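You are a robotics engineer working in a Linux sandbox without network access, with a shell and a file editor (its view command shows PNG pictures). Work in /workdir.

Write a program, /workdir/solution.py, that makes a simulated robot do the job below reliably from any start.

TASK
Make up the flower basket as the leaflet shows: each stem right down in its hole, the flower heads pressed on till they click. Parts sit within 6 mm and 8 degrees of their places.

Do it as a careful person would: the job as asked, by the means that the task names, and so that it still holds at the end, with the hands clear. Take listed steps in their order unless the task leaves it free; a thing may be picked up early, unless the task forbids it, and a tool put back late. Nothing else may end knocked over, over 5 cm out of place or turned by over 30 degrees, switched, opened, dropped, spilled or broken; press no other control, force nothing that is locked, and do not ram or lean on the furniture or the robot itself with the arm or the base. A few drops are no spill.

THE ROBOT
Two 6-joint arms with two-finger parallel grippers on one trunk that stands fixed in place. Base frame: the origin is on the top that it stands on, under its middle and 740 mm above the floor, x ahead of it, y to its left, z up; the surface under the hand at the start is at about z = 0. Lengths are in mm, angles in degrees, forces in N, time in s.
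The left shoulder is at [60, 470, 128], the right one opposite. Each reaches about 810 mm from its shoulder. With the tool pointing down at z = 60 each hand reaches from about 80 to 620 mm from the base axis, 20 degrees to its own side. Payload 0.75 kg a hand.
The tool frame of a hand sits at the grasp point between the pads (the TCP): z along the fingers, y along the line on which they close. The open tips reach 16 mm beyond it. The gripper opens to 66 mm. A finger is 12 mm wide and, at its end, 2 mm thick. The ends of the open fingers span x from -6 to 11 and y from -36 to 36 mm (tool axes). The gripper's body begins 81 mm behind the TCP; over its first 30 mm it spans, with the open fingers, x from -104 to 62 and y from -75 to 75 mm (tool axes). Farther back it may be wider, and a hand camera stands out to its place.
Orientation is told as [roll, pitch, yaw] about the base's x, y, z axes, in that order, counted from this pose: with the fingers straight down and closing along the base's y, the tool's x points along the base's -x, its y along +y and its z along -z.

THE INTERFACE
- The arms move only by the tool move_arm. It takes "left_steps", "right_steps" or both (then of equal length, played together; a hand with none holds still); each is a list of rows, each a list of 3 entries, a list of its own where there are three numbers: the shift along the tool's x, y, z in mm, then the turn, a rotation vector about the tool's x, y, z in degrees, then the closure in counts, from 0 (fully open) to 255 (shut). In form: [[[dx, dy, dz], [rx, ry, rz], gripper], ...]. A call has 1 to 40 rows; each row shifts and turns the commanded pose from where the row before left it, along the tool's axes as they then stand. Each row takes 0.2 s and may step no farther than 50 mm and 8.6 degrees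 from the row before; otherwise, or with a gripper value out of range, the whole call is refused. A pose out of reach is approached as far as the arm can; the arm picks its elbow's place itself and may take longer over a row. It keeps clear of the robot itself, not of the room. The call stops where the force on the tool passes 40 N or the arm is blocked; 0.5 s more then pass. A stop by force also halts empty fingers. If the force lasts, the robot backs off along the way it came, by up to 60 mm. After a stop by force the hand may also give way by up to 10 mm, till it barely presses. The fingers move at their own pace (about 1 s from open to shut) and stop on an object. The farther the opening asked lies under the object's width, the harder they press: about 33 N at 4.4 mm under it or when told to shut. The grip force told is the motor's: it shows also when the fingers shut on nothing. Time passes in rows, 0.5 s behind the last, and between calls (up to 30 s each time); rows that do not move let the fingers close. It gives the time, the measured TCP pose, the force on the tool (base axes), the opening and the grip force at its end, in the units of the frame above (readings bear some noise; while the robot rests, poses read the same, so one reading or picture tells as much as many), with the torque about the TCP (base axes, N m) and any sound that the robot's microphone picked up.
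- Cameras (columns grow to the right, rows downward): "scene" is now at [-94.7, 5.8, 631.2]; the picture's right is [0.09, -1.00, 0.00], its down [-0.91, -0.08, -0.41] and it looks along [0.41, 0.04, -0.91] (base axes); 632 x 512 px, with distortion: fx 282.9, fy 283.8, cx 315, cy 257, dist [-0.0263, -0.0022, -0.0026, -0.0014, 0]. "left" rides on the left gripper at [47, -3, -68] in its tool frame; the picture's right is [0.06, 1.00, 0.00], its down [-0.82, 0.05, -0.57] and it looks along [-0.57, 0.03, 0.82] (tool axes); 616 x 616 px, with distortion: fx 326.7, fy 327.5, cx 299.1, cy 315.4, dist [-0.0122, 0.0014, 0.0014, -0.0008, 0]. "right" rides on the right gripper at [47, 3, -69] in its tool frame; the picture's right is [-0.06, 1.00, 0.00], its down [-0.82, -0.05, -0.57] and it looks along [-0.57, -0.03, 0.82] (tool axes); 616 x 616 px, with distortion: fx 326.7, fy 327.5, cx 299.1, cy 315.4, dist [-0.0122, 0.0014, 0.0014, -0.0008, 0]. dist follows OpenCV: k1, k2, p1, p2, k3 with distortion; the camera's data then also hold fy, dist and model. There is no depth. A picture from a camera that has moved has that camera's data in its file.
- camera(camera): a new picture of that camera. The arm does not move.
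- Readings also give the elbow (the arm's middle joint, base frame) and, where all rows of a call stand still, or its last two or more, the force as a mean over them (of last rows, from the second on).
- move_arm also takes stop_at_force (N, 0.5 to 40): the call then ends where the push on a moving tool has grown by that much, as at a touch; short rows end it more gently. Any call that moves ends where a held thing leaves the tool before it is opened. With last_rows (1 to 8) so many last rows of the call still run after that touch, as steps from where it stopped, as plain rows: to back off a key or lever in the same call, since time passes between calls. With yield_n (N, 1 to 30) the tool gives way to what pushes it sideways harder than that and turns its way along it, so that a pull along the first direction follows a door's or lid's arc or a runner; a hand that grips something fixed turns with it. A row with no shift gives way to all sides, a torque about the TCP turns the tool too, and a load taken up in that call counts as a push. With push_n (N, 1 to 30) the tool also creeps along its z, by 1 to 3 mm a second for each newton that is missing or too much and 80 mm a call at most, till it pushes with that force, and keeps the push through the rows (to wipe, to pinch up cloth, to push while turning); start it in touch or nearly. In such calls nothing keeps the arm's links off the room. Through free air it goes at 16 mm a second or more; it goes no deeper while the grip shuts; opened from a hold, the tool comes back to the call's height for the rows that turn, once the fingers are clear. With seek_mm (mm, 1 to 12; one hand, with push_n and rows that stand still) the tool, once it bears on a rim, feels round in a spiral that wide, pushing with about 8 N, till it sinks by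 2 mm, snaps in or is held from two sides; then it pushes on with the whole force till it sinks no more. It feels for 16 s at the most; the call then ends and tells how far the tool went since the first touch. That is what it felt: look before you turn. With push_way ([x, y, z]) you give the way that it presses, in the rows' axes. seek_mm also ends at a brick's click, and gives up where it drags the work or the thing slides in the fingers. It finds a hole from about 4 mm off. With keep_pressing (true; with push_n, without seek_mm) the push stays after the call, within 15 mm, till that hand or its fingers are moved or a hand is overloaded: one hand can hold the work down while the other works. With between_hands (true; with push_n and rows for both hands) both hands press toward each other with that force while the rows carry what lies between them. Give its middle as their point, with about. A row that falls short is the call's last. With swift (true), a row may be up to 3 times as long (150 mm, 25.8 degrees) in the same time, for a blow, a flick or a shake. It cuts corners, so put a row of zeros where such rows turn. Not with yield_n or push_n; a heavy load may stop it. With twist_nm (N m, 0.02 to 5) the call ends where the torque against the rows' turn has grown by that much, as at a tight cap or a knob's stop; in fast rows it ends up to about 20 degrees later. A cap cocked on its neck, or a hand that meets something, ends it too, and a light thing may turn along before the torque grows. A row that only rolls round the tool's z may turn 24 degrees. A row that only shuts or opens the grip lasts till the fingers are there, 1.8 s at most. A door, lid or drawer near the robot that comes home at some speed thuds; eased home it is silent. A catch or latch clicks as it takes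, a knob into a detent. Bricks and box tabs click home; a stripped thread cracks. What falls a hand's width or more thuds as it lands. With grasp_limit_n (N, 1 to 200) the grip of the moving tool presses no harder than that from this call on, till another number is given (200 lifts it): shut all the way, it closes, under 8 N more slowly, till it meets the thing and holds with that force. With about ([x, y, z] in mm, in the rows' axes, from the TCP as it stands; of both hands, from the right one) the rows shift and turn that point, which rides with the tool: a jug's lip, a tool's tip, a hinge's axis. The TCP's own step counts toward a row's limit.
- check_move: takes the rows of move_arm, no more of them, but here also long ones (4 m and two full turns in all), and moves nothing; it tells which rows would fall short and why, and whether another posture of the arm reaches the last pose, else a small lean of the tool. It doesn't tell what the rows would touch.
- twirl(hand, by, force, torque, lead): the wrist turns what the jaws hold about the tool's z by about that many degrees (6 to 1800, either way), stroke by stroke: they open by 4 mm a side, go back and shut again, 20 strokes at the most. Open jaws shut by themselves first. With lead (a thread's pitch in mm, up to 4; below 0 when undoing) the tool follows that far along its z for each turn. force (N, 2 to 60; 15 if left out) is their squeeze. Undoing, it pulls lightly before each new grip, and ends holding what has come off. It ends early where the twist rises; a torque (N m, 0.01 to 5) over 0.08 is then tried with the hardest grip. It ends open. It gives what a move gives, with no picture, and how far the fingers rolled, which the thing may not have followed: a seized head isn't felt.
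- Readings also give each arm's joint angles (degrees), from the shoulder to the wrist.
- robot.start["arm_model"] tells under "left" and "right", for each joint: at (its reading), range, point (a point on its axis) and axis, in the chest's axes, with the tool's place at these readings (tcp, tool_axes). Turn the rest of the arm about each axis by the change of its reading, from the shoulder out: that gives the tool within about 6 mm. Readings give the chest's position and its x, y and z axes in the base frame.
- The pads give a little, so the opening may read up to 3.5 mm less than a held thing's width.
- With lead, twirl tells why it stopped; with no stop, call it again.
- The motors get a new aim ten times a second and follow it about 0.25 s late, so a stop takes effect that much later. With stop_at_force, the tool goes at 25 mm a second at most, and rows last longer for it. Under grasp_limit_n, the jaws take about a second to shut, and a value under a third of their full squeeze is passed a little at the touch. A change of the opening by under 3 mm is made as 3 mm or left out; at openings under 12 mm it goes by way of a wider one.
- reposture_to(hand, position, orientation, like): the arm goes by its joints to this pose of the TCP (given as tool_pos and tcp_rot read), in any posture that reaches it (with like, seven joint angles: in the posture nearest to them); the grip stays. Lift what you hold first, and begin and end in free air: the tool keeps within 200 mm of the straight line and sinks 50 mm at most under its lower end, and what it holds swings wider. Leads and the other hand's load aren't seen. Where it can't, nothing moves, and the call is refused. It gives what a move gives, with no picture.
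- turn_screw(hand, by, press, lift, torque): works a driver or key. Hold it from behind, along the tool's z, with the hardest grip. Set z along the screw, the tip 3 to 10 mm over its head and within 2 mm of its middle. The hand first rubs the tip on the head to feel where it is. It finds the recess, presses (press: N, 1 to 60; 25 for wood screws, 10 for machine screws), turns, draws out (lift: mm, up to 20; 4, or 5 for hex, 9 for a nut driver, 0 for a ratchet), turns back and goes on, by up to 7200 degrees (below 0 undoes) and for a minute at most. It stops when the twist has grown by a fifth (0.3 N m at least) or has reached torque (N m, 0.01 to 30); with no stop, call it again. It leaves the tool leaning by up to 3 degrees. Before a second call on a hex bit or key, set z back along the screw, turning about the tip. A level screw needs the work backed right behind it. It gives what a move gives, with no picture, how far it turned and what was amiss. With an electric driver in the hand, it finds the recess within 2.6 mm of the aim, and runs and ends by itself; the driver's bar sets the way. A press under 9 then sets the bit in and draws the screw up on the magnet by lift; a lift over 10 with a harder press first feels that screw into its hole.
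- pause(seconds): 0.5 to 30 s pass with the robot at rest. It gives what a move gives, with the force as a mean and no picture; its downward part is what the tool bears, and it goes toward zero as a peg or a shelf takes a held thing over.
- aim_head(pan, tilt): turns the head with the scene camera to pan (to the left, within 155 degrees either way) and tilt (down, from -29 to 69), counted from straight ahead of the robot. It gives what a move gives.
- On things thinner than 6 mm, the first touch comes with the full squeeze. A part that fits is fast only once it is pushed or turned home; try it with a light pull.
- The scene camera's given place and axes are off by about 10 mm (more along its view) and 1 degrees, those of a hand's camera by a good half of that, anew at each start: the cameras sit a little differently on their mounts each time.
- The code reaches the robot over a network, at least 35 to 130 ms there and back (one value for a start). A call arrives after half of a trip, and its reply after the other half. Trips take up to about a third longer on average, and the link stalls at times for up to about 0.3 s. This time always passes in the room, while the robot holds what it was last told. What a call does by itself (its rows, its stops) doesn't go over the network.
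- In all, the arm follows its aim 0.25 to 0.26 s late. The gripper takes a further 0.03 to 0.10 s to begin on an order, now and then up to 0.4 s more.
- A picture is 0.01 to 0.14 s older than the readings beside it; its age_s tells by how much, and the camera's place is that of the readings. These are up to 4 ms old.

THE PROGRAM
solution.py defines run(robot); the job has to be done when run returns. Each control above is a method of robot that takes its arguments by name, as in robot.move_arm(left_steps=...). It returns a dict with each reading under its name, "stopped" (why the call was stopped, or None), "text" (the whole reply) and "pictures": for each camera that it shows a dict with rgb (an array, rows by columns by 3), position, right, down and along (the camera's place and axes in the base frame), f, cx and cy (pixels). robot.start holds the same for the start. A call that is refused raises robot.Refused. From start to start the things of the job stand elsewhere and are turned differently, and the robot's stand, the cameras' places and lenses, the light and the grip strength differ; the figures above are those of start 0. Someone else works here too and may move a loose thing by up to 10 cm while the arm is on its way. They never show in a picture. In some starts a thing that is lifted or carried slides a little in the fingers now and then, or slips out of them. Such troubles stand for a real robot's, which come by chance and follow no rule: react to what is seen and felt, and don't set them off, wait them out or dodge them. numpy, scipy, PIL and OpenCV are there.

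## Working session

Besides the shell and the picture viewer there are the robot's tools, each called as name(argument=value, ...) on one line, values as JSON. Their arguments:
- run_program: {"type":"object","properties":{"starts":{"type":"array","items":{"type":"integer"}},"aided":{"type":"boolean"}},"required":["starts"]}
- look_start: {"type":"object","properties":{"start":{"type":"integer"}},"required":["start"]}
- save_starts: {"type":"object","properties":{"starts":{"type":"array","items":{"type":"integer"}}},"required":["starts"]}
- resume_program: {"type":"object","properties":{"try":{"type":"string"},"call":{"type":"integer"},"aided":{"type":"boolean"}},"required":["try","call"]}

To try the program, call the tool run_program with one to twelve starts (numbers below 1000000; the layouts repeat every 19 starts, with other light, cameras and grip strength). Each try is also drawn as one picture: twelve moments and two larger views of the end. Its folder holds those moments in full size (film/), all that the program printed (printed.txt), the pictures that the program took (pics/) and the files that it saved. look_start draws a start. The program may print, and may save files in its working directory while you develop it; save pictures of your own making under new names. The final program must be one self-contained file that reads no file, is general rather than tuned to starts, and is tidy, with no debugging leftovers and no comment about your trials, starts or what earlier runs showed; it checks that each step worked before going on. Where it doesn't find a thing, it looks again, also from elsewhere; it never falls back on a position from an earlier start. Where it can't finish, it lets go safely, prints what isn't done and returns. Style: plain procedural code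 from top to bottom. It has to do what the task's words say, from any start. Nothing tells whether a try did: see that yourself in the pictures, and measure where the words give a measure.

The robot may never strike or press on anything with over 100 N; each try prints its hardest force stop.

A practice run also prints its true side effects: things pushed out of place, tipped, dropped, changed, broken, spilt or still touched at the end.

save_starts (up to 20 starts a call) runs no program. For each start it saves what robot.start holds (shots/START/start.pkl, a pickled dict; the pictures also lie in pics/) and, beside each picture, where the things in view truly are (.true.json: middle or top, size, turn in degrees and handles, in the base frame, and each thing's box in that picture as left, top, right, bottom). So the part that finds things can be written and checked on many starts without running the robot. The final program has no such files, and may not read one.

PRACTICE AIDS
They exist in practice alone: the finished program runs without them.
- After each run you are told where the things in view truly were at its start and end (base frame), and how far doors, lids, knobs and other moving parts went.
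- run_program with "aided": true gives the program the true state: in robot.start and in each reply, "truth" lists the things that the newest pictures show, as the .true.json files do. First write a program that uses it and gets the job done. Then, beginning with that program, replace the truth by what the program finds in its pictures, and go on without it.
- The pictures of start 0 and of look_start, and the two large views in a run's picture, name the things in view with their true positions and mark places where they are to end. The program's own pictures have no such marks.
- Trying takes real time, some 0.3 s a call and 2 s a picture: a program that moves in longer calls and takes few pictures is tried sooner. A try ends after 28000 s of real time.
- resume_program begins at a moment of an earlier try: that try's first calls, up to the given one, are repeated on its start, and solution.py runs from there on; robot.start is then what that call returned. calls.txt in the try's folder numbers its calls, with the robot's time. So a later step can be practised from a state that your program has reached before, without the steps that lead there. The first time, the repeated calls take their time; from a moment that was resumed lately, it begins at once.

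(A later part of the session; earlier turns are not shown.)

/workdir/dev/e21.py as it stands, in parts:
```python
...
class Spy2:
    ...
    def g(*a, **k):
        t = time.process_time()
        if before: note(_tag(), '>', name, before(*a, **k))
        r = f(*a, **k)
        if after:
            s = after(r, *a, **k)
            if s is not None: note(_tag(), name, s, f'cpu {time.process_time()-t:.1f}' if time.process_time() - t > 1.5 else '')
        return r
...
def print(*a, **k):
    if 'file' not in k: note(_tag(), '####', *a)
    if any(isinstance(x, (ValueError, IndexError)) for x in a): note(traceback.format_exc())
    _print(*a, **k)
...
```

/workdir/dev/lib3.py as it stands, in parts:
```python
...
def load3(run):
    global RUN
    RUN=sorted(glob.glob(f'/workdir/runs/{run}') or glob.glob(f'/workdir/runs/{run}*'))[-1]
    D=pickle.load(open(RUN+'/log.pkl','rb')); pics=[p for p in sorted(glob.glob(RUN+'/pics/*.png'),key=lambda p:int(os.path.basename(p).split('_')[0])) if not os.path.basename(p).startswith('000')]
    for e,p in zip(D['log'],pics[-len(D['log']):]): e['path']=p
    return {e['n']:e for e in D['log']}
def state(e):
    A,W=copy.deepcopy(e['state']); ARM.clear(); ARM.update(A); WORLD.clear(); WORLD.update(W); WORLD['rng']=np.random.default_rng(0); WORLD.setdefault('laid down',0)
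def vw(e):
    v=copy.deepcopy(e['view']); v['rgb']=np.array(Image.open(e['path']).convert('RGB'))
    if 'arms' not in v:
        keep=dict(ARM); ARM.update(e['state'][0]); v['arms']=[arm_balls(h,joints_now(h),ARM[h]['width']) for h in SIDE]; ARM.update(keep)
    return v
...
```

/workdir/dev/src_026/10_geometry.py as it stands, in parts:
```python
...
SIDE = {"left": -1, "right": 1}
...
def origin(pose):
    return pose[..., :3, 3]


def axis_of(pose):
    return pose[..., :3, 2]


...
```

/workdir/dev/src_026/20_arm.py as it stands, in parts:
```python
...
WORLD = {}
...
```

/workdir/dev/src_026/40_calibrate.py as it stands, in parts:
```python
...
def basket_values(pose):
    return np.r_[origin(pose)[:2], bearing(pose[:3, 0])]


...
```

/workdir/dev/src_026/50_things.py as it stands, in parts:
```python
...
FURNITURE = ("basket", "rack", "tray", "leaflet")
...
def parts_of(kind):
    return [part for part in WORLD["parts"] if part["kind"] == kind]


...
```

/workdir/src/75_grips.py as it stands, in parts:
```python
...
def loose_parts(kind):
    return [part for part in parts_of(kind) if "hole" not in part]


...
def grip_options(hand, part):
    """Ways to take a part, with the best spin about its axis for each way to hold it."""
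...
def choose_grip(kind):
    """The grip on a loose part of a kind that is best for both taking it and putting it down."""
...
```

```bash
cd /workdir && cat src/80_job*
```

```text
# ---------------------------------------------------------------- taking and letting go

EMPTY_GRIP = 1.5
GENTLE_SQUEEZE = 15


def forget(part):
    """Strikes a part that is not where it was thought to be, so that it is looked for again."""
    WORLD["parts"] = [other for other in WORLD["parts"] if other is not part]
    WORLD["lost at"] = np.r_[middle(part)[:2], min(middle(part)[2], 60)]


def make_room(robot, hand, postures):
    """Sends the other arm away if it is near to where this one is to go."""
    other = OTHER[hand]
    if gap_to_balls(*arm_balls(hand, np.array(postures), FULL_OPENING), balls_now(other)).min() < 25:
        travel(robot, other, rest_joints(other), False)


def withdraw(robot, hand):
    """Draws the hand straight out of a tight place: upward if it holds something, else the way with most room."""
    aim = ARM[hand]["aim"]
    tool = tool_at(hand, aim)
    shares = np.array([1.0] if ARM[hand]["holds"] else [0.5, 0, 1, -0.25])[:, None]
    ways = unit(shares * UP - (1 - shares) * axis_of(tool))
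    tools = shift(ways[:, None] * np.arange(8, 57, 8.0)[:, None]) @ tool
    room = clearance(hand, joints_for(hand, tools, aim), ARM[hand]["width"], standing_things(),
                     other=balls_now(OTHER[hand]))
    best = np.argmax(np.minimum(room, 10).min(1) + np.clip(room, -5, 10).mean(1))
    move_straight(robot, hand, tools[best, max(np.sum(room[best] > -99) - 1, 0)], 8)


def come_to(robot, hand, point, target, tolerance, tries):
    """Nudges a point of the tool till it is at a target, or the hand bears on something."""
    for _ in range(tries):
        miss = target - place(tool_now(hand), point)
        if norm(miss[:2]) < tolerance and abs(miss[2]) < 2 or ARM[hand]["force"][2] > 12:
            break
        nudge(robot, hand, point, target)


def pick_up(robot, grip):
    hand, part, arm = grip["hand"], grip["part"], ARM[grip["hand"]]
    part["failed"] = part.get("failed", []) + [grip["hold"][:3]]
    joints = passage(hand, stations((part["pose"] @ grip["tool"])[None], (0, 55), [APPROACH]), 0, [])[0][0]
    make_room(robot, hand, joints)
    set_opening(robot, hand, grip["opening"])
    travel(robot, hand, joints[2])
    if settle_at_rest(part, [look(robot, hand)]) < 0.45:
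        forget(part)
        raise Trouble("the " + part["kind"] + " is not where it was")
    tool, pads = part["pose"] @ grip["tool"], place(inverse(grip["tool"]), grip["height"] * UP)
    tool = shift(sunk_by(tool, grip["width"] + 11, place(tool, pads)) * UP) @ tool
    for back, step, tolerance in ((22, 7, 2.0), (0, 4, 1.5)):
        move_straight(robot, hand, tool @ shift(-back * UP), step)
        come_to(robot, hand, pads, place(tool, pads - back * UP), tolerance, 2)
    seen = inverse(tool_now(hand)) @ part["pose"]
    if part["kind"] in STEM_OF:
        set_opening(robot, hand, 0, GENTLE_SQUEEZE)
    if not grip["narrowest"] < set_opening(robot, hand, 0) < grip["width"] + 4:
        set_opening(robot, hand, grip["opening"])
        withdraw(robot, hand)
        forget(part)
        raise Trouble("the " + part["kind"] + " was not gripped as planned")
    centred = along(place(seen, grip["height"] * UP) * [1, 0, 1], axis_of(seen) * [1, 0, 1])
    arm.update({"holds": part, "grip": grip, "in hand": centred @ shift(-grip["height"] * UP), "tries": 0})
    withdraw(robot, hand)
    if arm["width"] < EMPTY_GRIP:
        raise Trouble("the " + part["kind"] + " slipped out of the fingers")


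def relax(robot, hand, load=0.0):
    """Takes the strain off an arm, leaving it where it is."""
    joints = joints_now(hand)
    ARM[hand]["aim"], ARM[hand]["play"] = joints, np.zeros(6)
    follow(robot, hand, [joints] * 3, forces=np.outer([2 / 3, 1 / 3, 0], -load * UP))


def press(robot, hand, most, is_home):
    """Presses straight down on what the hand touches, ever harder, till it is home or the force is reached."""
    joints, load = joints_now(hand), 0.0
    ARM[hand]["aim"] = joints
    while load < most and not is_home() and ARM[hand]["force"][2] < 30:
        if follow(robot, hand, [joints] * 3, forces=np.outer(load + np.array([1, 2, 3]), -UP)):
            return
        load += 3
    relax(robot, hand, load)


def let_go(robot, hand, pose):
    """Leaves the held part at a pose."""
    arm = ARM[hand]
    set_opening(robot, hand, arm["grip"]["width"] + RELEASE_PLAY)
    arm["holds"]["pose"], arm["holds"] = pose, None
    withdraw(robot, hand)


def lay_down(robot, hand):
    """Lays the held part on the table, to be taken anew."""
    arm, part = ARM[hand], ARM[hand]["holds"]
    way = way_to_lay(hand, part["kind"], arm["in hand"], arm["grip"]["width"])
    if way["worth"] < HOPELESS:
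        raise Trouble("there is no way to put the " + part["kind"] + " down")
    make_room(robot, hand, [way["down"], way["above"]])
    travel(robot, hand, way["above"])
    move_straight(robot, hand, tool_at(hand, way["down"]), 5)
    relax(robot, hand)
    let_go(robot, hand, tool_now(hand) @ arm["in hand"])
    forget(part)
    WORLD["laid down"] += 1


# ---------------------------------------------------------------- setting a part in its place

CAMERA_SLACK = np.r_[4, 4, 4, 0.6, 0.6, 0.6]


def shows(view, points, things):
    """Whether a view has points in plain sight."""
    pixels = project(view, points)
    return (in_picture(view, pixels, 12) & ~hidden(view, points, things)
            & (sample(cv2.blur(tint(view, "black"), (15, 15)), pixels) < 0.6)).all()


def watch(robot, hand, kind, targets, things, postures, headings):
    """A view of targets by the hand that is not at work, from the side that adds most to the headings that they
    have been seen from. The postures are those that the working arm needs room for."""
    worker, target = OTHER[hand], targets.mean(0)
    points, radii = arm_balls(worker, np.array(postures), FULL_OPENING, load_of(worker))
    needed = points.reshape(-1, 3), np.tile(radii, len(postures))
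    joints, eyes = viewpoints(hand, target, [56, 66, 76] if kind in STEM_OF else [40, 50, 60], [170, 215, 280], needed)
    if not len(joints):
        raise Trouble("there is no room to watch from")
    sight = free_sight(eyes, targets, things, arm_balls(worker, ARM[worker]["aim"], ARM[worker]["width"]))
    backdrop = free_sight(2 * target - eyes, targets[1:] - 8 * UP, parts_of("leaf sprig")) * (kind in STEM_OF)
    apart = np.min([abs(np.sin(np.radians(bearing(target - eyes) - heading))) for heading in headings], axis=0)
    effort = 0.03 * norm(eyes - target) + 0.02 * norm(joints - ARM[hand]["aim"])
    worth = 2.5 * np.minimum(sight, 4) + 0.6 * backdrop.clip(0) + 12 * apart - effort + WORLD["rng"].random(len(eyes))
    if ARM[hand]["closure"]:
        set_opening(robot, hand, FULL_OPENING)
    travel_to_best(robot, hand, joints, worth)
    return look(robot, hand)


def tie_to_basket(views):
    """Fits the basket to the first view, and the cameras of the other views to the basket."""
    slack, pose = [np.zeros(6)] + [CAMERA_SLACK] * (len(views) - 1), WORLD["basket"]["pose"]
    carry_along("basket", shift(-origin(pose) * UP) @ pose)
    fit_furniture("basket", views, 6, np.r_[4, 4, 1.5, 0, 0, 2], slack)
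    return slack


def measure(robot, hand, way, own, close):
    """Finds where the held part and its place are, as the holding hand has it: roughly, or closely from two sides."""
    arm, part = ARM[hand], ARM[hand]["holds"]
    kind, support = part["kind"], support_of(part["kind"], way["hole"])
    targets = np.array([origin(part["pose"]), place(seat_of(kind, way["hole"]), (engagement(kind) + 2) * UP)])
    things, views = standing_things(support if kind in STEM_OF else None), [own]
    headings = [bearing(targets[0] - origin(own["pose"]))]
    plain = shows(own, targets[1:], things + [part])
    for count in range(2 if close and not plain else 1):
        views.append(watch(robot, OTHER[hand], kind, targets, things, [arm["aim"], way["down"]], headings))
        headings = headings[:plain + count] + [bearing(targets[0] - origin(views[-1]["pose"]))]
    slack = tie_to_basket(views)
    if kind in STEM_OF and settle_at_rest(support, views, 1.5) < 0.35:
        support["pose"] = seat_of(support["kind"], way["hole"])
        if close:
            WORLD["in doubt"] = True
            raise Trouble("the " + support["kind"] + " is not where it was set")
    expected = tool_now(hand) @ arm["in hand"]
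    pads = tool_now(hand) @ shift(place(arm["in hand"], arm["grip"]["height"] * UP))
    spread = np.r_[2.5, 2, 2.5, [7 if close else 1.5] * 3] if kind in STEM_OF else np.r_[3, 1, 3, 2.5, 5, 2.5]
    for doubt in (1, 3, 8):
        part["pose"] = expected
        if settle(part, views, pads, doubt * spread) > 0.5:
            break
    else:
        raise Trouble("the " + kind + " is not seen in the fingers")
    priors = [(part, pads, doubt * spread), (support, shift(targets[1]), np.r_[2, 2, 1.5, 0, 0, 0.5])]
    fit(priors, views, 2.5, slack, expected)
    arm["in hand"] = inverse(tool_now(hand)) @ part["pose"]


def line_up(robot, hand, hole, gap):
    """Holds the part in line with its place, a gap short of it."""
    kind, tool = ARM[hand]["holds"]["kind"], tool_now(hand)
    pose, seat = tool @ ARM[hand]["in hand"], seat_of(kind, hole)
    righting = twist(np.r_[STILL, angle_between(axis_of(pose), axis_of(seat)) * unit(np.cross(axis_of(pose), axis_of(seat)))])
    foot = place(seat, (engagement(kind) + gap) * UP)
    move_straight(robot, hand, shift(foot) @ righting @ shift(-origin(pose)) @ tool, 8)


def height_over(hand, hole):
    """How far the held part is from being right home."""
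    seat = seat_of(ARM[hand]["holds"]["kind"], hole)
    return origin(inverse(seat) @ tool_now(hand) @ ARM[hand]["in hand"])[2]


def lower(robot, hand, hole, height):
    way = (height - height_over(hand, hole)) * axis_of(seat_of(ARM[hand]["holds"]["kind"], hole))
    move_straight(robot, hand, shift(way) @ tool_at(hand, ARM[hand]["aim"]), 3.5)


def enter(robot, hand, hole):
    """Starts the held part into its hole or onto its peg. The arm is soft, so it stays behind if the part misses."""
    kind = ARM[hand]["holds"]["kind"]
    line_up(robot, hand, hole, 6)
    come_to(robot, hand, origin(ARM[hand]["in hand"]), place(seat_of(kind, hole), (engagement(kind) + 3) * UP), 0.6, 8)
    lower(robot, hand, hole, engagement(kind) - (9 if kind in STEM_OF else 12))
    return height_over(hand, hole) < engagement(kind) - (3.5 if kind in STEM_OF else 5.5)


def hover(robot, hand):
    """Brings the held part upright over its place, above all that is in the basket.
    Returns the way to set it, or None if it has to be taken another way."""
    arm, part = ARM[hand], ARM[hand]["holds"]
    for _ in range(3):
        way = way_to_put(hand, part["kind"], arm["in hand"], arm["grip"]["width"])
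        if way["hole"] is None or way["worth"] < HOPELESS:
            return None
        make_room(robot, hand, [way["down"], way["above"]])
        travel(robot, hand, way["above"])
        own, part["pose"] = look(robot, hand), tool_now(hand) @ arm["in hand"]
        check_furniture(look(robot, "scene"), own)
        measure(robot, hand, way, own, False)
        if angle_between(axis_of(part["pose"]), UP) < 7:
            break
    return way


def shown_in_place(part, views):
    """Whether views show a part that has been set still in its place."""
    before = part["pose"]
    agreed = settle(part, views, before @ shift(engagement(part["kind"]) * UP), [1.5, 1.5, 3, 2, 2, 0])
    if agreed > 0.4 and at_seat(part, part["hole"]):
        return True
    part["pose"] = before
    return False


def stays_put(robot, part, views):
    """Whether a part that has been set is in its place. If the views leave doubt, it is looked at from elsewhere."""
    if shown_in_place(part, views):
        return True
    views = inspect(robot, place(part["pose"], MAIN_SPOT[part["kind"]][0] * UP), 3, (190, 230, 270), basket_top() + 10)
    tie_to_basket(views)
    part["pose"] = seat_of(part["kind"], part["hole"])
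    return shown_in_place(part, views)


def set_in_place(robot, hand, way):
    part, hole, snaps = ARM[hand]["holds"], way["hole"], WORLD["snaps"]
    kind = part["kind"]
    for attempt in range(4):
        line_up(robot, hand, hole, 10 if kind in STEM_OF else 16)
        own, part["pose"] = look(robot, hand), tool_now(hand) @ ARM[hand]["in hand"]
        if attempt:
            check_furniture(look(robot, "scene"), own)
        measure(robot, hand, way, own, True)
        if enter(robot, hand, hole) or WORLD["snaps"] > snaps:
            break
    else:
        raise Trouble("the " + kind + " does not go in")
    if kind in STEM_OF:
        press(robot, hand, 21, lambda: WORLD["snaps"] > snaps)
    else:
        lower(robot, hand, hole, -2)
        press(robot, hand, 21, lambda: height_over(hand, hole) < 3)
    part.update(hole=hole, clicked=WORLD["snaps"] > snaps, presses=0)
    let_go(robot, hand, seat_of(kind, hole))
    views = [look(robot, hand), look(robot, OTHER[hand])]
    tie_to_basket(views)
    WORLD["laid down"] = 0
    if not stays_put(robot, part, views):
        forget(part)
        raise Trouble("the " + kind + " did not stay in its place")


def press_home(robot, part):
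    """Presses a head that has not clicked yet with the fingertips."""
    part["presses"] += 1
    tips, snaps, ways = np.array([6.0, 0, 16]), WORLD["snaps"], []
    heading, lean = grid(np.arange(-180, 180, 10.0), [10, 20, 30, 40])
    for hand in SIDE:
        tools = shift(place(part["pose"], LENGTH[part["kind"]] * UP)) @ pointing(heading, lean) @ shift(-tips)
        joints, worth = passage(hand, stations(tools, (0, 12, 45)), 8, standing_things(part))
        best = np.argmax(worth - 0.1 * lean)
        ways.append((worth[best] - 0.1 * lean[best], hand, joints[best]))
    worth, hand, joints = max(ways, key=lambda way: way[0])
    if worth < HOPELESS:
        raise Trouble("there is no room to press the " + part["kind"])
    make_room(robot, hand, joints)
    travel(robot, hand, joints[2])
    set_opening(robot, hand, 8)
    if settle(part, [look(robot, hand)], part["pose"], [3, 3, 1, 1, 1, 0]) < 0.4:
        WORLD["in doubt"] = True
        raise Trouble("the " + part["kind"] + " is not where it was set")
    top = place(part["pose"], LENGTH[part["kind"]] * UP)
    move_straight(robot, hand, tool_at(hand, joints[1]), 8)
    come_to(robot, hand, tips, top + 5 * UP, 1.0, 4)
    move_straight(robot, hand, shift(-10 * UP) @ tool_at(hand, ARM[hand]["aim"]), 3)
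    press(robot, hand, 30, lambda: WORLD["snaps"] > snaps)
    part["clicked"] = WORLD["snaps"] > snaps
    move_straight(robot, hand, tool_at(hand, joints[2]), 8)


# ---------------------------------------------------------------- the job

MOST_STEPS = 140
MOST_TROUBLES = 8


def check_basket(robot):
    """Looks at all that has been set and strikes what is not in its place. Returns whether all is well."""
    views = inspect(robot, middle(WORLD["basket"]) + 70 * UP, 3, (230, 270, 310), basket_top() + 10)
    tie_to_basket(views)
    count, WORLD["in doubt"] = len(set_parts()), False
    bearers = [support_of(part["kind"], part["hole"]) for part in set_parts()]
    for part in set_parts():
        if all(part is not bearer for bearer in bearers) and not stays_put(robot, part, views):
            forget(part)
    return len(set_parts()) == count


def take_stock(robot):
    """Frees the hands, and finds again what has been moved, dropped or laid down."""
    for hand, arm in ARM.items():
        part = arm["holds"]
        if part and set_opening(robot, hand, 0) < EMPTY_GRIP:
            part["pose"], arm["holds"] = tool_now(hand) @ arm["in hand"], None
            forget(part)
        if clearance(hand, arm["aim"], arm["width"], standing_things(), load_of(hand)) < 8:
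            withdraw(robot, hand)
    overview(robot)
    for kind in ("basket", "tray", "rack"):
        if WORLD[kind]["moved"]:
            survey(robot, kind)
    if WORLD["in doubt"]:
        check_basket(robot)
    for kind in ORDER:
        if missing(kind) and open_holes(kind):
            seek(robot, kind, places=[WORLD["lost at"]] if "lost at" in WORLD else [])
            for part in loose_parts(kind):
                for hole in open_holes(kind):
                    if at_seat(part, hole):
                        clicks = sum(other["clicked"] for other in set_parts())
                        part.update(hole=hole, pose=seat_of(kind, hole), presses=0,
                                    clicked=kind in STEM_OF and WORLD["snaps"] > clicks)


def unpressed():
    return [part for part in set_parts() if part["kind"] in STEM_OF and not part["clicked"]]


def take_step(robot):
    """Does the next thing that the leaflet asks for. Returns whether the basket is finished."""
    for hand, arm in ARM.items():
        if arm["holds"]:
            arm["tries"] += 1
            way = arm["tries"] < 4 and hover(robot, hand)
            if way:
                set_in_place(robot, hand, way)
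            else:
                lay_down(robot, hand)
                take_stock(robot)
            return False
    for part in unpressed():
        if part["presses"] < 3:
            press_home(robot, part)
            return False
    for kind in ORDER:
        if open_holes(kind):
            if not loose_parts(kind):
                raise Trouble("a " + kind + " is not to be found")
            pick_up(robot, choose_grip(kind))
            return False
    if not check_basket(robot):
        raise Trouble("a part has left its place")
    return True


def finish(robot):
    """Lets go of what is still held, takes the hands away and tells what is not done."""
    try:
        for hand, arm in ARM.items():
            if arm["holds"]:
                withdraw(robot, hand)
                lay_down(robot, hand)
        rest_arms(robot)
    except Trouble as trouble:
        print("Not done: the hands could not be cleared away:", trouble)
    for kind in ORDER:
        left = len(SLOTS[kind][1]) - sum("hole" in part for part in parts_of(kind))
        if left:
            print(f"Not done: {left} x {kind} not in the basket")
    for part in unpressed():
        print(f"Not done: a {part['kind']} was not heard to click")


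def run(robot):
    wake(robot)
    prepared, unsure, troubles, most_set = False, False, 0, 0
    for _ in range(MOST_STEPS):
        try:
            if not prepared:
                prepare(robot)
            elif unsure:
                take_stock(robot)
            prepared, unsure = True, False
            if take_step(robot):
                break
        except (Trouble, ValueError, IndexError) as trouble:
            print("Trouble:", trouble)
            troubles, unsure = troubles + 1, True
        if len(set_parts()) > most_set:
            troubles, most_set = 0, len(set_parts())
        if troubles == MOST_TROUBLES:
            break
    finish(robot)
```

```bash
cd /workdir && cat dev/lib3.py dev/e17.py dev/e21.py dev/build.sh dev/ed.py dev/sum.py dev/mv.py; tail -30 runs/028_start58/notes.txt
```

```text
exec(open('/workdir/dev/lib2.py').read())
import copy
def load3(run):
    global RUN
    RUN=sorted(glob.glob(f'/workdir/runs/{run}') or glob.glob(f'/workdir/runs/{run}*'))[-1]
    D=pickle.load(open(RUN+'/log.pkl','rb')); pics=[p for p in sorted(glob.glob(RUN+'/pics/*.png'),key=lambda p:int(os.path.basename(p).split('_')[0])) if not os.path.basename(p).startswith('000')]
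    for e,p in zip(D['log'],pics[-len(D['log']):]): e['path']=p
    return {e['n']:e for e in D['log']}
def state(e):
    A,W=copy.deepcopy(e['state']); ARM.clear(); ARM.update(A); WORLD.clear(); WORLD.update(W); WORLD['rng']=np.random.default_rng(0); WORLD.setdefault('laid down',0)
def vw(e):
    v=copy.deepcopy(e['view']); v['rgb']=np.array(Image.open(e['path']).convert('RGB'))
    if 'arms' not in v:
        keep=dict(ARM); ARM.update(e['state'][0]); v['arms']=[arm_balls(h,joints_now(h),ARM[h]['width']) for h in SIDE]; ARM.update(keep)
    return v
def save(ims,path,cols=4):
    h=max(i.shape[0] for i in ims); w=max(i.shape[1] for i in ims); rows=(len(ims)+cols-1)//cols
    out=np.zeros((rows*h,min(cols,len(ims))*w,3),np.uint8)
    for k,i in enumerate(ims): out[k//cols*h:k//cols*h+i.shape[0],k%cols*w:k%cols*w+i.shape[1]]=i
    Image.fromarray(out).save(path)


import traceback, copy
def _state():
    return copy.deepcopy((ARM, {k: v for k, v in WORLD.items() if k not in ('rng', 'scene')}))
_R = []; CAP = 1500
def _tag(): return f'[{_R[0].n} t{_R[0].t:.0f}]'
class Spy2:
    def __init__(s, robot): s.r = robot; s.start = robot.start; s.Refused = robot.Refused; s.n = 0; s.last = None; s.t = 0; s.truth = []
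    def __getattr__(s, name):
        f = getattr(s.r, name)
        def call(**kw):
            if s.t > CAP: raise SystemError('dev time cap')
            r = f(**kw); s.n += 1; s.last = r; s.t = r.get('time_s', s.t)
            if name == 'camera': s.truth = r.get('truth', [])
            elif 'aim' in ARM.get('right', {}): MOVES.append(dict(n=s.n, name=name, kw=kw, r={k: v for k, v in r.items() if k not in ('text', 'truth', 'pictures')}, aim={h: ARM[h]['aim'].copy() for h in ARM}, cmd={h: ARM[h]['command'].copy() for h in ARM}, by=[f.name for f in traceback.extract_stack()[-8:-1]]))
            for l in r['text'].split('\n'):
                if 'leant' in l or 'heard' in l or l.startswith('stopped'): note('!!', s.n, l[:200])
            return r
        return call
_look = look
def look(robot, camera):
    v = _look(robot, camera)
    LOG.append(dict(n=robot.n, view={k: copy.deepcopy(x) for k, x in v.items() if k != 'rgb'}, state=_state(), truth=robot.truth, stack=[f.name for f in traceback.extract_stack()[-9:-1]]))
    return v
def _true(part):
    c = [t for t in _R[0].truth if t['name'] == part['kind']]
    if not c: return ''
    t = min(c, key=lambda t: norm(np.array(t['centre']) - middle(part))); return f"true-est {np.array(t['centre'])-middle(part)} tilt {t['tilt']} z {t['foot_top_z']}"
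def _d(part): return f"{part['kind']} {middle(part)} tilt {angle_between(axis_of(part['pose']), UP):.1f}"
def _wrap(name, after=None, before=None):
    f = globals()[name]
    def g(*a, **k):
        t = time.process_time()
        if before: note(_tag(), '>', name, before(*a, **k))
        r = f(*a, **k)
        if after:
            s = after(r, *a, **k)
            if s is not None: note(_tag(), name, s, f'cpu {time.process_time()-t:.1f}' if time.process_time() - t > 1.5 else '')
        return r
    globals()[name] = g
_wrap('prepare', lambda r, robot: '; '.join(_d(p) for p in WORLD['parts'] if not buried(p) and 'head' not in p['kind']) + f" n={len(WORLD['parts'])} walls {WORLD['walls']} basket {basket_values(WORLD['basket']['pose'])}")
_wrap('choose_grip', lambda g, kind: f"== {_d(g['part'])} hold {[g['hold'][0]] + [float(x) for x in g['hold'][1:]]} worth {g['worth']:.1f} open {g['opening']} lean {angle_between(axis_of(g['part']['pose'] @ g['tool']), -UP):.0f}")
_wrap('settle', lambda r, part, views, *a: f"{r:.2f} {_d(part)} {_true(part)}" if 'survey' not in [f.name for f in traceback.extract_stack()] else None)
_wrap('pick_up', lambda r, robot, g: f"width {ARM[g['hand']]['width']}")
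_wrap('hover', lambda w, robot, h: w and f"hole {w['hole']} worth {w['worth']:.1f} q {w['down']}")
_wrap('measure', lambda v, robot, h, way, *a: f"foot in seat {origin(inverse(seat_of(ARM[h]['holds']['kind'], way['hole'])) @ ARM[h]['holds']['pose'])} tilt {angle_between(axis_of(ARM[h]['holds']['pose']), UP):.1f} in hand {origin(ARM[h]['in hand'])} basket {origin(WORLD['basket']['pose'])} width {ARM[h]['width']}")
_wrap('come_to', lambda r, robot, h, p, t, *a: f"miss {t - place(tool_now(h), p)}" if a[0] < 1.2 else None)
_wrap('lower', lambda r, robot, h, hole, height: f"to {height}: {origin(inverse(seat_of(ARM[h]['holds']['kind'], hole)) @ tool_now(h) @ ARM[h]['in hand'])} F {ARM[h]['force']}")
_wrap('relax', lambda r, robot, h, load=0: f"load {load} snaps {WORLD['snaps']}")
_wrap('search', lambda p, kind, views: p and f"{_d(p)} worth {p['worth']:.2f} {_true(p)}")
for _n in ('take_stock', 'lay_down', 'press_home', 'check_basket'): _wrap(_n, None, lambda *a: '')
_wrap('survey', None, lambda robot, k: k)
_wrap('seek', None, lambda robot, k, *a, **kw: k)
_print = print
def print(*a, **k):
    if 'file' not in k: note(_tag(), '####', *a)
    if any(isinstance(x, (ValueError, IndexError)) for x in a): note(traceback.format_exc())
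    _print(*a, **k)
_run = run
def run(robot):
    robot = Spy2(robot); _R.append(robot); t0 = time.process_time(); w0 = time.time()
    try: _run(robot)
    except Exception: print(traceback.format_exc()[-300:])
    finally:
        pickle.dump(dict(log=LOG, moves=MOVES, end=_state()), open('log.pkl', 'wb'))
        print(f"set {len(set_parts())} snaps {WORLD['snaps']} cpu {time.process_time()-t0:.0f} wall {time.time()-w0:.0f}")


import traceback, copy
def _state():
    return copy.deepcopy((ARM, {k: v for k, v in WORLD.items() if k not in ('rng', 'scene')}))
_R = []; CAP = 1500
def _tag(): return f'[{_R[0].n} t{_R[0].t:.0f}]'
class Spy2:
    def __init__(s, robot): s.r = robot; s.start = robot.start; s.Refused = robot.Refused; s.n = 0; s.last = None; s.t = 0; s.truth = []
    def __getattr__(s, name):
        f = getattr(s.r, name)
        def call(**kw):
            if s.t > CAP: raise SystemError('dev time cap')
            r = f(**kw); s.n += 1; s.last = r; s.t = r.get('time_s', s.t)
            if name == 'camera': s.truth = r.get('truth', [])
            elif 'aim' in ARM.get('right', {}): MOVES.append(dict(n=s.n, name=name, kw=kw, r={k: v for k, v in r.items() if k not in ('text', 'truth', 'pictures')}, aim={h: ARM[h]['aim'].copy() for h in ARM}, cmd={h: ARM[h]['command'].copy() for h in ARM}, by=[f.name for f in traceback.extract_stack()[-8:-1]]))
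            for l in r['text'].split('\n'):
                if 'leant' in l or 'heard' in l or l.startswith('stopped'): note('!!', s.n, l[:200])
            return r
        return call
_look = look
def look(robot, camera):
    v = _look(robot, camera)
    LOG.append(dict(n=robot.n, view={k: copy.deepcopy(x) for k, x in v.items() if k != 'rgb'}, state=_state(), truth=robot.truth, stack=[f.name for f in traceback.extract_stack()[-9:-1]]))
    return v
def _true(part):
    c = [t for t in _R[0].truth if t['name'] == part['kind']]
    if not c: return ''
    t = min(c, key=lambda t: norm(np.array(t['centre']) - middle(part))); return f"true-est {np.array(t['centre'])-middle(part)} tilt {t['tilt']} z {t['foot_top_z']}"
def _d(part): return f"{part['kind']} {middle(part)} tilt {angle_between(axis_of(part['pose']), UP):.1f}"
def _wrap(name, after=None, before=None):
    f = globals()[name]
    def g(*a, **k):
        t = time.process_time()
        if before: note(_tag(), '>', name, before(*a, **k))
        r = f(*a, **k)
        if after:
            s = after(r, *a, **k)
            if s is not None: note(_tag(), name, s, f'cpu {time.process_time()-t:.1f}' if time.process_time() - t > 1.5 else '')
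        return r
    globals()[name] = g
_wrap('prepare', lambda r, robot: '; '.join(_d(p) for p in WORLD['parts'] if not buried(p) and 'head' not in p['kind']) + f" n={len(WORLD['parts'])} walls {WORLD['walls']} basket {basket_values(WORLD['basket']['pose'])}")
_wrap('choose_grip', lambda g, kind: f"== {_d(g['part'])} hold {[g['hold'][0]] + [float(x) for x in g['hold'][1:]]} worth {g['worth']:.1f} open {g['opening']} lean {angle_between(axis_of(g['part']['pose'] @ g['tool']), -UP):.0f}")
_wrap('settle', lambda r, part, views, *a: f"{r:.2f} {_d(part)} {_true(part)}" if 'survey' not in [f.name for f in traceback.extract_stack()] else None)
_wrap('pick_up', lambda r, robot, g: f"width {ARM[g['hand']]['width']}")
_wrap('hover', lambda w, robot, h: w and f"hole {w['hole']} worth {w['worth']:.1f} q {w['down']}")
_wrap('measure', lambda v, robot, h, way, *a: f"foot in seat {origin(inverse(seat_of(ARM[h]['holds']['kind'], way['hole'])) @ ARM[h]['holds']['pose'])} tilt {angle_between(axis_of(ARM[h]['holds']['pose']), UP):.1f} in hand {origin(ARM[h]['in hand'])} basket {origin(WORLD['basket']['pose'])} width {ARM[h]['width']}")
_wrap('come_to', lambda r, robot, h, p, t, *a: f"miss {t - place(tool_now(h), p)}" if a[0] < 1.2 else None)
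_wrap('lower', lambda r, robot, h, hole, height: f"to {height}: {origin(inverse(seat_of(ARM[h]['holds']['kind'], hole)) @ tool_now(h) @ ARM[h]['in hand'])} F {ARM[h]['force']}")
_wrap('relax', lambda r, robot, h, load=0: f"load {load} snaps {WORLD['snaps']}")
_wrap('search', lambda p, kind, views: p and f"{_d(p)} worth {p['worth']:.2f} {_true(p)}")
for _n in ('take_stock', 'lay_down', 'press_home', 'check_basket'): _wrap(_n, None, lambda *a: '')
_wrap('survey', None, lambda robot, k: k)
_wrap('seek', None, lambda robot, k, *a, **kw: k)
_print = print
def print(*a, **k):
    if 'file' not in k: note(_tag(), '####', *a)
    if any(isinstance(x, (ValueError, IndexError)) for x in a): note(traceback.format_exc())
    _print(*a, **k)
_run = run
def run(robot):
    robot = Spy2(robot); _R.append(robot); t0 = time.process_time(); w0 = time.time()
    try: _run(robot)
    except Exception: print(traceback.format_exc()[-300:])
    finally:
        pickle.dump(dict(log=LOG, moves=MOVES, end=_state()), open('log.pkl', 'wb'))
        print(f"set {len(set_parts())} snaps {WORLD['snaps']} cpu {time.process_time()-t0:.0f} wall {time.time()-w0:.0f}")
CAP = 2300
_DROP = {}
_swing0 = swing
def swing(robot, hand, joints):
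    arm = ARM[hand]; part = arm['holds']
    if 'rng' not in _DROP:
        _DROP['rng'] = np.random.default_rng(int(abs(sum(robot.start['left_tool_pos'])) * 10 + robot.start['pictures']['scene']['f'] * 100))
        _DROP['todo'] = [(k, int(_DROP['rng'].integers(len(SLOTS[k][1])))) for k in _DROP['rng'].choice(ORDER, 2, replace=False)]
        note('drops planned', _DROP['todo'])
    if part and (part['kind'], sum('hole' in p for p in parts_of(part['kind']))) in _DROP['todo']:
        _DROP['todo'].remove((part['kind'], sum('hole' in p for p in parts_of(part['kind']))))
        share = _DROP['rng'].choice([0.0, 0.2, 0.4, 0.6, 0.8, 1.0])
        if share: _swing0(robot, hand, arm['aim'] + share * (joints - arm['aim']))
        note(_tag(), 'DROP', part['kind'], 'share', share, origin(tool_now(hand)))
        set_opening(robot, hand, arm['width'] + 22); set_opening(robot, hand, 0)
        return 'the held thing left the tool'
    return _swing0(robot, hand, joints)
_press0 = press; _travel0 = travel
def press(robot, hand, most, is_home):
    part = ARM[hand]['holds']
    if part and part['kind'] in STEM_OF and _DROP['rng'].random() < 0.35:
        note(_tag(), 'DROP-like: no press'); most = 0
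    return _press0(robot, hand, most, is_home)
_step0 = take_step
def take_step(robot):
    if 'steps' not in _DROP: _DROP['steps'] = list(_DROP['rng'].choice(32, 2, replace=False)); _DROP['step'] = -1
    _DROP['step'] += 1
    if _DROP['step'] in _DROP['steps']:
        holding = any(a['holds'] for a in ARM.values())
        kind = 'basket' if holding else ('tray' if 9 <= len(set_parts()) < 15 else 'rack')
        d = _DROP['rng'].uniform(25, 80) * np.array([_DROP['rng'].choice([-1, 1]), _DROP['rng'].uniform(-.3, .3), 0])
        note(_tag(), 'DROP-like: moved', kind, -d)
        carry_along(kind, shift(d) @ WORLD[kind]['pose']); WORLD[kind]['seen'] = shift(d) @ WORLD[kind]['seen']
    return _step0(robot)
#!/bin/bash
cd /workdir; if [ "$1" = final ]; then cat src/*.py > solution.py; else cat src/*.py dev/devlib.py dev/${1:-e17}.py > solution.py; fi; python -c "import solution"
def sub(f,a,b,c=1):
    s=open('/workdir/src/'+f).read(); assert s.count(a)>=1,(f,a); assert c!=1 or s.count(a)==1,(f,a,s.count(a)); open('/workdir/src/'+f,'w').write(s.replace(a,b))
def between(f,a,b,new):
    s=open('/workdir/src/'+f).read(); i=s.index(a); j=s.index(b,i) if b else len(s); open('/workdir/src/'+f,'w').write(s[:i]+new+s[j:])
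import sys,glob,re,pickle,numpy as np
for r in sorted(glob.glob(f'/workdir/runs/{sys.argv[1]}_start*'),key=lambda r:int(r.split('start')[-1])):
    try: T=open(r+'/notes.txt').read().split('\n')
    except FileNotFoundError: print(r.split('/')[-1],open(r+'/printed.txt').read()[-300:]); continue
    ev=[re.sub(r' t\d+\] (####|>)',']',l)[:110] for l in T if ('####' in l and 'cpu' not in l) or '> lay_down' in l or '> press_home' in l or 'stopped' in l or 'leant' in l or 'thud' in l or 'DROP' in l]
    print(r.split('/')[-1],[l for l in T if '#### set' in l], 'misses',sum('lower to 21' in l or 'lower to -2.0' in l for l in T)-sum('choose_grip' in l for l in T))
    for e in ev[:14]: print('    ',e)
import pickle,sys,glob,numpy as np
D=pickle.load(open(glob.glob(f'/workdir/runs/{sys.argv[1]}')[0]+'/log.pkl','rb'))
rs=[tuple(map(int,a.split('-'))) for a in sys.argv[2:]]
for m in D['moves']:
    if any(a<=m['n']<=b for a,b in rs):
        r=m['r']; h=m['kw'].get('hand') or ('left' if 'left_steps' in m['kw'] else 'right')
        print(m['n'],'/'.join(b for b in m['by'][-4:] if b!='g'),h,m['kw'].get('grasp_limit_n',''),'w',r[h+'_width'],'ff',r[h+'_finger_force'],'pos',r[h+'_tool_pos'],'F',r[h+'_force'],r.get('heard',''),(r['stopped'] or '')[:60])
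[553 t682] choose_grip == pompom head [303.94 293.26  24.07] tilt 0.1 hold ['left', 24.0, 20.0, 9.0] worth 8.4 open 54 lean 20 
[556 t686] settle 0.93 pompom head [303.88 293.87  22.96] tilt 0.3 true-est [-4.88 -2.87  1.04] tilt 0 z [4.0, 44.0] 
[561 t694] pick_up width 23.0 
[562 t696] DROP pompom head share 1.0 [255.99  19.25 210.5 ]
[564 t698] #### Trouble: the arm stopped on its way: the held thing left the tool
[564 t698] > take_stock 
[568 t703] > seek pompom head
[575 t712] settle 0.97 pompom head [259.84  25.05 144.78] tilt 0.7 true-est [-2.84 -3.05  0.22] tilt 1 z [125.0, 165.0] 
[575 t712] > press_home 
[579 t717] settle 0.92 pompom head [258.57  24.17 146.29] tilt 1.5 true-est [-1.57 -2.17 -1.29] tilt 1 z [125.0, 165.0] 
[584 t724] come_to miss [-1.22  0.02 -1.82] 
!! 590 heard: snap
[591 t734] relax load 15.0 snaps 6 
[592 t736] #### Trouble: there is no room to take a lily
[592 t736] > take_stock 
[594 t738] #### Trouble: there is no room to take a lily
[594 t738] > take_stock 
[595 t738] #### Trouble: there is no room to take a lily
[595 t738] > take_stock 
[596 t738] #### Trouble: there is no room to take a lily
[596 t738] > take_stock 
[597 t738] #### Trouble: there is no room to take a lily
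[597 t738] > take_stock 
[598 t738] #### Trouble: there is no room to take a lily
[598 t738] > take_stock 
[599 t738] #### Trouble: there is no room to take a lily
[599 t738] > take_stock 
[600 t738] #### Trouble: there is no room to take a lily
[600 t738] #### Not done: 1 x lily not in the basket
[600 t738] #### set 15 snaps 6 cpu 51 wall 1434
```

```bash
cd /workdir && cat dev/lib2.py | head -50; cat > /tmp/t1.py <<'E'
exec(open('/workdir/dev/lib3.py').read())
for run in ('028_start58','026_start20','027_start39'):
    L=load3(run); ns=sorted(L)
    sc=[n for n in ns if L[n]['view']['camera']=='scene' and 'overview' in L[n]['stack']]
    # last state with loose lily and 15 set
    c=[n for n in ns if sum('hole' in p for p in L[n]['state'][1]['parts'])==15 and not any(a['holds'] for a in L[n]['state'][0].values())]
    n=c[0] if run!='028_start58' else ns[-1]
    state(L[n]); WORLD['scene']=vw(L[[s for s in sc if s<=n][-1]])
    print(run,n,[ (k,basket_values(WORLD[k]['pose'])) for k in FURNITURE])
    for p in parts_of('lily'): print(origin(p['pose']),axis_of(p['pose']),p.get('failed'))
    print([(t['name'],t['centre']) for t in L[sc[-1]]['truth'] if 'lily' in t['name'] or 'rack' in t['name'] or 'basket' in t['name']])
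    o=[o for p in loose_parts('lily') for h in SIDE for o in grip_options(h,p)]
    print(len(o),[(x['hold'],round(x['worth'],1)) for x in sorted(o,key=lambda x:-x['worth'])[:6]])
    try: g=choose_grip('lily'); print(g['hold'],g['worth'])
    except Trouble as t: print(t)
E
python /tmp/t1.py
```

```text
exec(open('/workdir/dev/lib.py').read())
RUNS=[r.split('/')[-1] for r in sorted(glob.glob('/workdir/runs/01[89]*')) if 'start18' not in r]
def load2(run):
    run=glob.glob('/workdir/runs/'+run) or sorted(glob.glob(f'/workdir/runs/{run}*'))
    D=pickle.load(open(run[-1]+'/log.pkl','rb')); ARM.clear(); ARM.update(D['arm']); WORLD.clear(); WORLD.update(D['world']); WORLD['rng']=np.random.default_rng(0); L=D['log']
    if 'white' not in WORLD:
        WORLD['white']={c:np.median([table_white(e['view']) for e in L if e['view']['camera']==c][:6],0) for c in set(e['view']['camera'] for e in L)}
        WORLD['basket']={'kind':'basket','pose':WORLD['basket']}; WORLD['parts']=[]
    return L
def draw(view,things,zoom=1,crop=None,size=None,edges=True):
    im=cv2.resize(view['rgb'],None,fx=zoom,fy=zoom,interpolation=cv2.INTER_CUBIC)
    P=lambda p:tuple(((np.asarray(p)+.5)*zoom-.5).round().astype(int).tolist())
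    for t in things:
        if t['kind']=='leaflet':
            for p in project(view,place(t['pose'],MARKS['leaflet'][1])): cv2.circle(im,P(p),1,(255,0,255),-1)
            cv2.polylines(im,[np.array([P(p) for p in project(view,place(t['pose']@LEAFLET_FACE,np.array([[0,-213,0],[0,213,0],[0,213,302],[0,-213,302.]])))])],True,(255,0,255)); continue
        for colour,pts,n in outline(view,t,standing_things(t)):
            s=project(view,pts); o,w=find_edges(view,colour,s,n,3)
            for p,ww in zip(s,w): cv2.circle(im,P(p),2,(255,0,255) if ww>0 else (0,255,255) if ww!=ww else (255,0,0),-1)
    if crop is not None:
        c=P(project(view,crop[0])); h=int(crop[1]*zoom*view['focal'][0]/norm(crop[0]-origin(view['pose'])))
        im=cv2.getRectSubPix(im,(2*h,2*h),c)
    if size: im=cv2.resize(im,(size,size*im.shape[0]//im.shape[1]),interpolation=cv2.INTER_AREA)
    return im
def true_parts(L):
    out=[]
    for e in L:
        for t in e.get('truth',[]):
            if t['name'] in SHAPES and all(norm(np.array(t['centre'])-o['centre'])>8 for o in out): out.append(t)
    return out
028_start58 600 [('basket', array([ 277.29,   -6.42, -117.51])), ('rack', array([ 260.36, -285.02, -106.63])), ('tray', array([260.4 , 227.57, -94.33])), ('leaflet', array([473.07, -25.56,   1.63]))]
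[ 218.58 -165.75    4.02] [ 0.91 -0.41  0.11] None
[('foam-filled basket', [275.0, -9.0, 31.0]), ('lily', [342.0, -192.0, 12.0])]
0 []
there is no room to take a lily
026_start20 549 [('basket', array([277.38,  -6.47,   2.67])), ('rack', array([ 261.98, -284.8 , -106.6 ])), ('tray', array([261.11, 226.89, -94.06])), ('leaflet', array([476.54, -20.3 ,   1.01]))]
[ 268.74 -157.77    3.25] [ 0.91 -0.41  0.12] None
[('foam-filled basket', [275.0, -9.0, 31.0]), ('lily', [342.0, -192.0, 12.0])]
97 [(('right', 155, np.int64(80), np.float64(9.0)), np.float64(4.0)), (('right', 155, np.int64(50), np.float64(9.0)), np.float64(3.6)), (('right', 155, np.int64(50), np.float64(12.5)), np.float64(3.5)), (('right', 155, np.int64(70), np.float64(9.0)), np.float64(3.3)), (('right', 155, np.int64(80), np.float64(9.0)), np.float64(3.3)), (('right', 155, np.int64(40), np.float64(12.5)), np.float64(3.2))]
('right', 155, np.int64(50), np.float64(9.0)) 3.5739777524912215
027_start39 610 [('basket', array([ 275.53,   -6.07, -117.15])), ('rack', array([ 262.19, -285.02, -106.65])), ('tray', array([261.63, 227.88, -94.04])), ('leaflet', array([474.43, -20.11,   0.08]))]
[ 268.63 -157.59    3.17] [ 0.91 -0.41  0.12] None
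[('foam-filled basket', [273.0, -9.0, 31.0]), ('lily', [323.0, -144.0, 12.0])]
98 [(('right', 155, np.int64(80), np.float64(9.0)), np.float64(4.0)), (('right', 155, np.int64(50), np.float64(12.5)), np.float64(3.3)), (('right', 155, np.int64(80), np.float64(9.0)), np.float64(3.3)), (('right', 155, np.int64(70), np.float64(9.0)), np.float64(3.1)), (('right', 155, np.int64(60), np.float64(9.0)), np.float64(3.0)), (('right', 155, np.int64(90), np.float64(9.0)), np.float64(2.9))]
('right', 155, np.int64(50), np.float64(12.5)) 3.302982391984316
```

```bash
cd /workdir
for s in 41 43 45 47 57 58 59 61 63 66 71 75; do echo == $s; grep -A4 "moved basket" runs/028_start$s/notes.txt | cut -c1-200; done
```

```text
== 41
[102 t130] DROP-like: moved basket [-61.71 -12.1   -0.  ]
[111 t146] settle 0.81 leaf sprig [368.35   0.78 166.2 ] tilt 1.1 true-est [-5.35  3.22  0.8 ] tilt 0 z [123.0, 211.0] 
[111 t146] measure foot in seat [ 6.    0.8  99.55] tilt 1.1 in hand [66.2   0.7  22.62] basket [390.51  54.27   0.52] width 20.7 
[111 t146] hover hole 9 worth 7.4 q [ 76.43  36.22  97.72  79.11 -64.8  -45.88] 
[117 t152] settle 0.93 leaf sprig [358.96  -1.66 114.79] tilt 0.5 true-est [-2.96  3.66  0.21] tilt 1 z [71.0, 159.0] 
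--
[281 t366] DROP-like: moved basket [-53.66   2.76  -0.  ]
[281 t366] > lay_down 
[286 t378] relax load 0 snaps 0 
[288 t382] > take_stock 
[290 t384] > survey basket
== 43
[328 t400] DROP-like: moved basket [-26.7    1.34  -0.  ]
[331 t402] #### Trouble: the basket has been moved
[331 t402] > take_stock 
[334 t404] > survey basket
[345 t416] settle 0.82 long stem [302.32  44.53 199.63] tilt 0.2 true-est [-12.32  -0.53   0.37] tilt 1 z [146.0, 255.0] 
--
[397 t485] DROP-like: moved basket [-28.61  -5.25  -0.  ]
[403 t491] settle 0.88 long stem [379.98   8.88 199.7 ] tilt 0.7 true-est [-12.98   0.12  -0.7 ] tilt 1 z [144.0, 254.0] 
[403 t491] measure foot in seat [ -1.13  -2.04 123.52] tilt 0.7 in hand [84.8   0.13 63.75] basket [367.55  40.6   -0.01] width 10.6 
[403 t491] hover hole 2 worth 3.2 q [ 71.59  25.99  93.41 -75.38  47.14 104.01] 
[410 t498] settle 0.57 long stem [375.27   5.51 125.26] tilt 1.0 true-est [-12.27   0.49  -2.26] tilt 1 z [69.0, 178.0] 
== 45
[265 t337] DROP-like: moved basket [-45.32  -0.75  -0.  ]
[269 t341] #### Trouble: the basket has been moved
[269 t341] > take_stock 
[272 t344] > survey basket
[283 t356] settle 0.92 long stem [290.4   67.51 181.96] tilt 1.0 true-est [-1.4   1.49  0.04] tilt 1 z [128.0, 237.0] 
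--
[382 t481] DROP-like: moved basket [79.73 20.27 -0.  ]
[386 t484] #### Trouble: the basket has been moved
[386 t484] > take_stock 
[390 t490] > survey basket
[401 t502] settle 0.94 short stem [328.08 -15.63  61.8 ] tilt 0.5 true-est [-2.08  1.63  0.2 ] tilt 0 z [22.0, 101.0] 
== 47
[349 t443] DROP-like: moved basket [-76.12  -4.68  -0.  ]
[355 t448] settle 0.94 long stem [ 381.17 -107.54  197.95] tilt 0.3 true-est [-3.17  0.54  1.05] tilt 0 z [145.0, 254.0] 
[355 t448] measure foot in seat [ -0.36   0.5  120.91] tilt 0.3 in hand [50.05 -0.45 93.22] basket [402.49 -78.26   0.  ] width 10.6 
[355 t448] hover hole 2 worth 8.8 q [ 47.2    9.26 103.35   5.02  37.8   -9.34] 
[362 t455] settle 0.84 long stem [ 380.94 -108.74  126.95] tilt 0.6 true-est [-2.94  0.74 -0.95] tilt 0 z [72.0, 181.0] 
== 57
[92 t114] DROP-like: moved basket [-32.68  -1.85  -0.  ]
[96 t119] #### Trouble: the basket has been moved
[96 t119] > take_stock 
[100 t124] > survey basket
[111 t136] settle 0.87 leaf sprig [332.58  32.53 167.69] tilt 2.0 true-est [-3.58  5.47 -2.69] tilt 2 z [121.0, 210.0] 
== 58
[468 t585] DROP-like: moved basket [-70.64  19.64  -0.  ]
[474 t591] settle 0.00 long stem [384.17 -26.97  75.87] tilt 0.1 true-est [-74.17  19.97   1.13] tilt 0 z [22.0, 131.0] 
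[474 t591] settle 0.79 pompom head [383.63 -22.73 186.67] tilt 3.6 true-est [-3.63 -5.27 -0.67] tilt 2 z [166.0, 207.0] 
[474 t591] measure foot in seat [ 0.89  1.61 40.58] tilt 1.7 in hand [15.88  1.32 30.35] basket [348.   -26.09   0.  ] width 23.0 
[474 t591] hover hole 2 worth 9.0 q [56.76 28.34 68.38  0.45 53.57 -0.85] 
== 59
== 61
[291 t362] DROP-like: moved basket [-43.63   1.62  -0.  ]
[297 t368] settle 0.97 short stem [397.84 -14.74 161.25] tilt 1.5 true-est [ 1.16 -1.26 -0.25] tilt 2 z [121.0, 200.0] 
[297 t368] measure foot in seat [  0.4   -2.3  100.54] tilt 1.8 in hand [57.99  0.5  49.42] basket [372.75  27.34  -0.86] width 10.5 
[297 t368] hover hole 5 worth 7.2 q [  33.91   48.76   57.7    59.83   86.87 -107.2 ] 
[304 t376] settle 0.85 short stem [398.35 -17.45 109.74] tilt 1.2 true-est [-0.35 -2.55 -1.74] tilt 1 z [69.0, 148.0] 
== 63
== 66
[91 t113] DROP-like: moved basket [28.16 -0.32 -0.  ]
[92 t114] DROP leaf sprig share 0.6 [ 306.89 -325.11  209.88]
!! 93 heard: thud, thud
[94 t118] #### Trouble: the arm stopped on its way: the held thing left the tool
[94 t118] > take_stock 
== 71
== 75
[243 t338] DROP-like: moved basket [-53.23  12.38  -0.  ]
[246 t340] #### Trouble: the basket has been moved
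[246 t340] > take_stock 
[250 t345] > survey basket
[260 t354] settle 0.97 short stem [226.58  31.29 165.43] tilt 8.6 true-est [ 0.42  0.71 -0.43] tilt 8 z [125.0, 205.0] 
```

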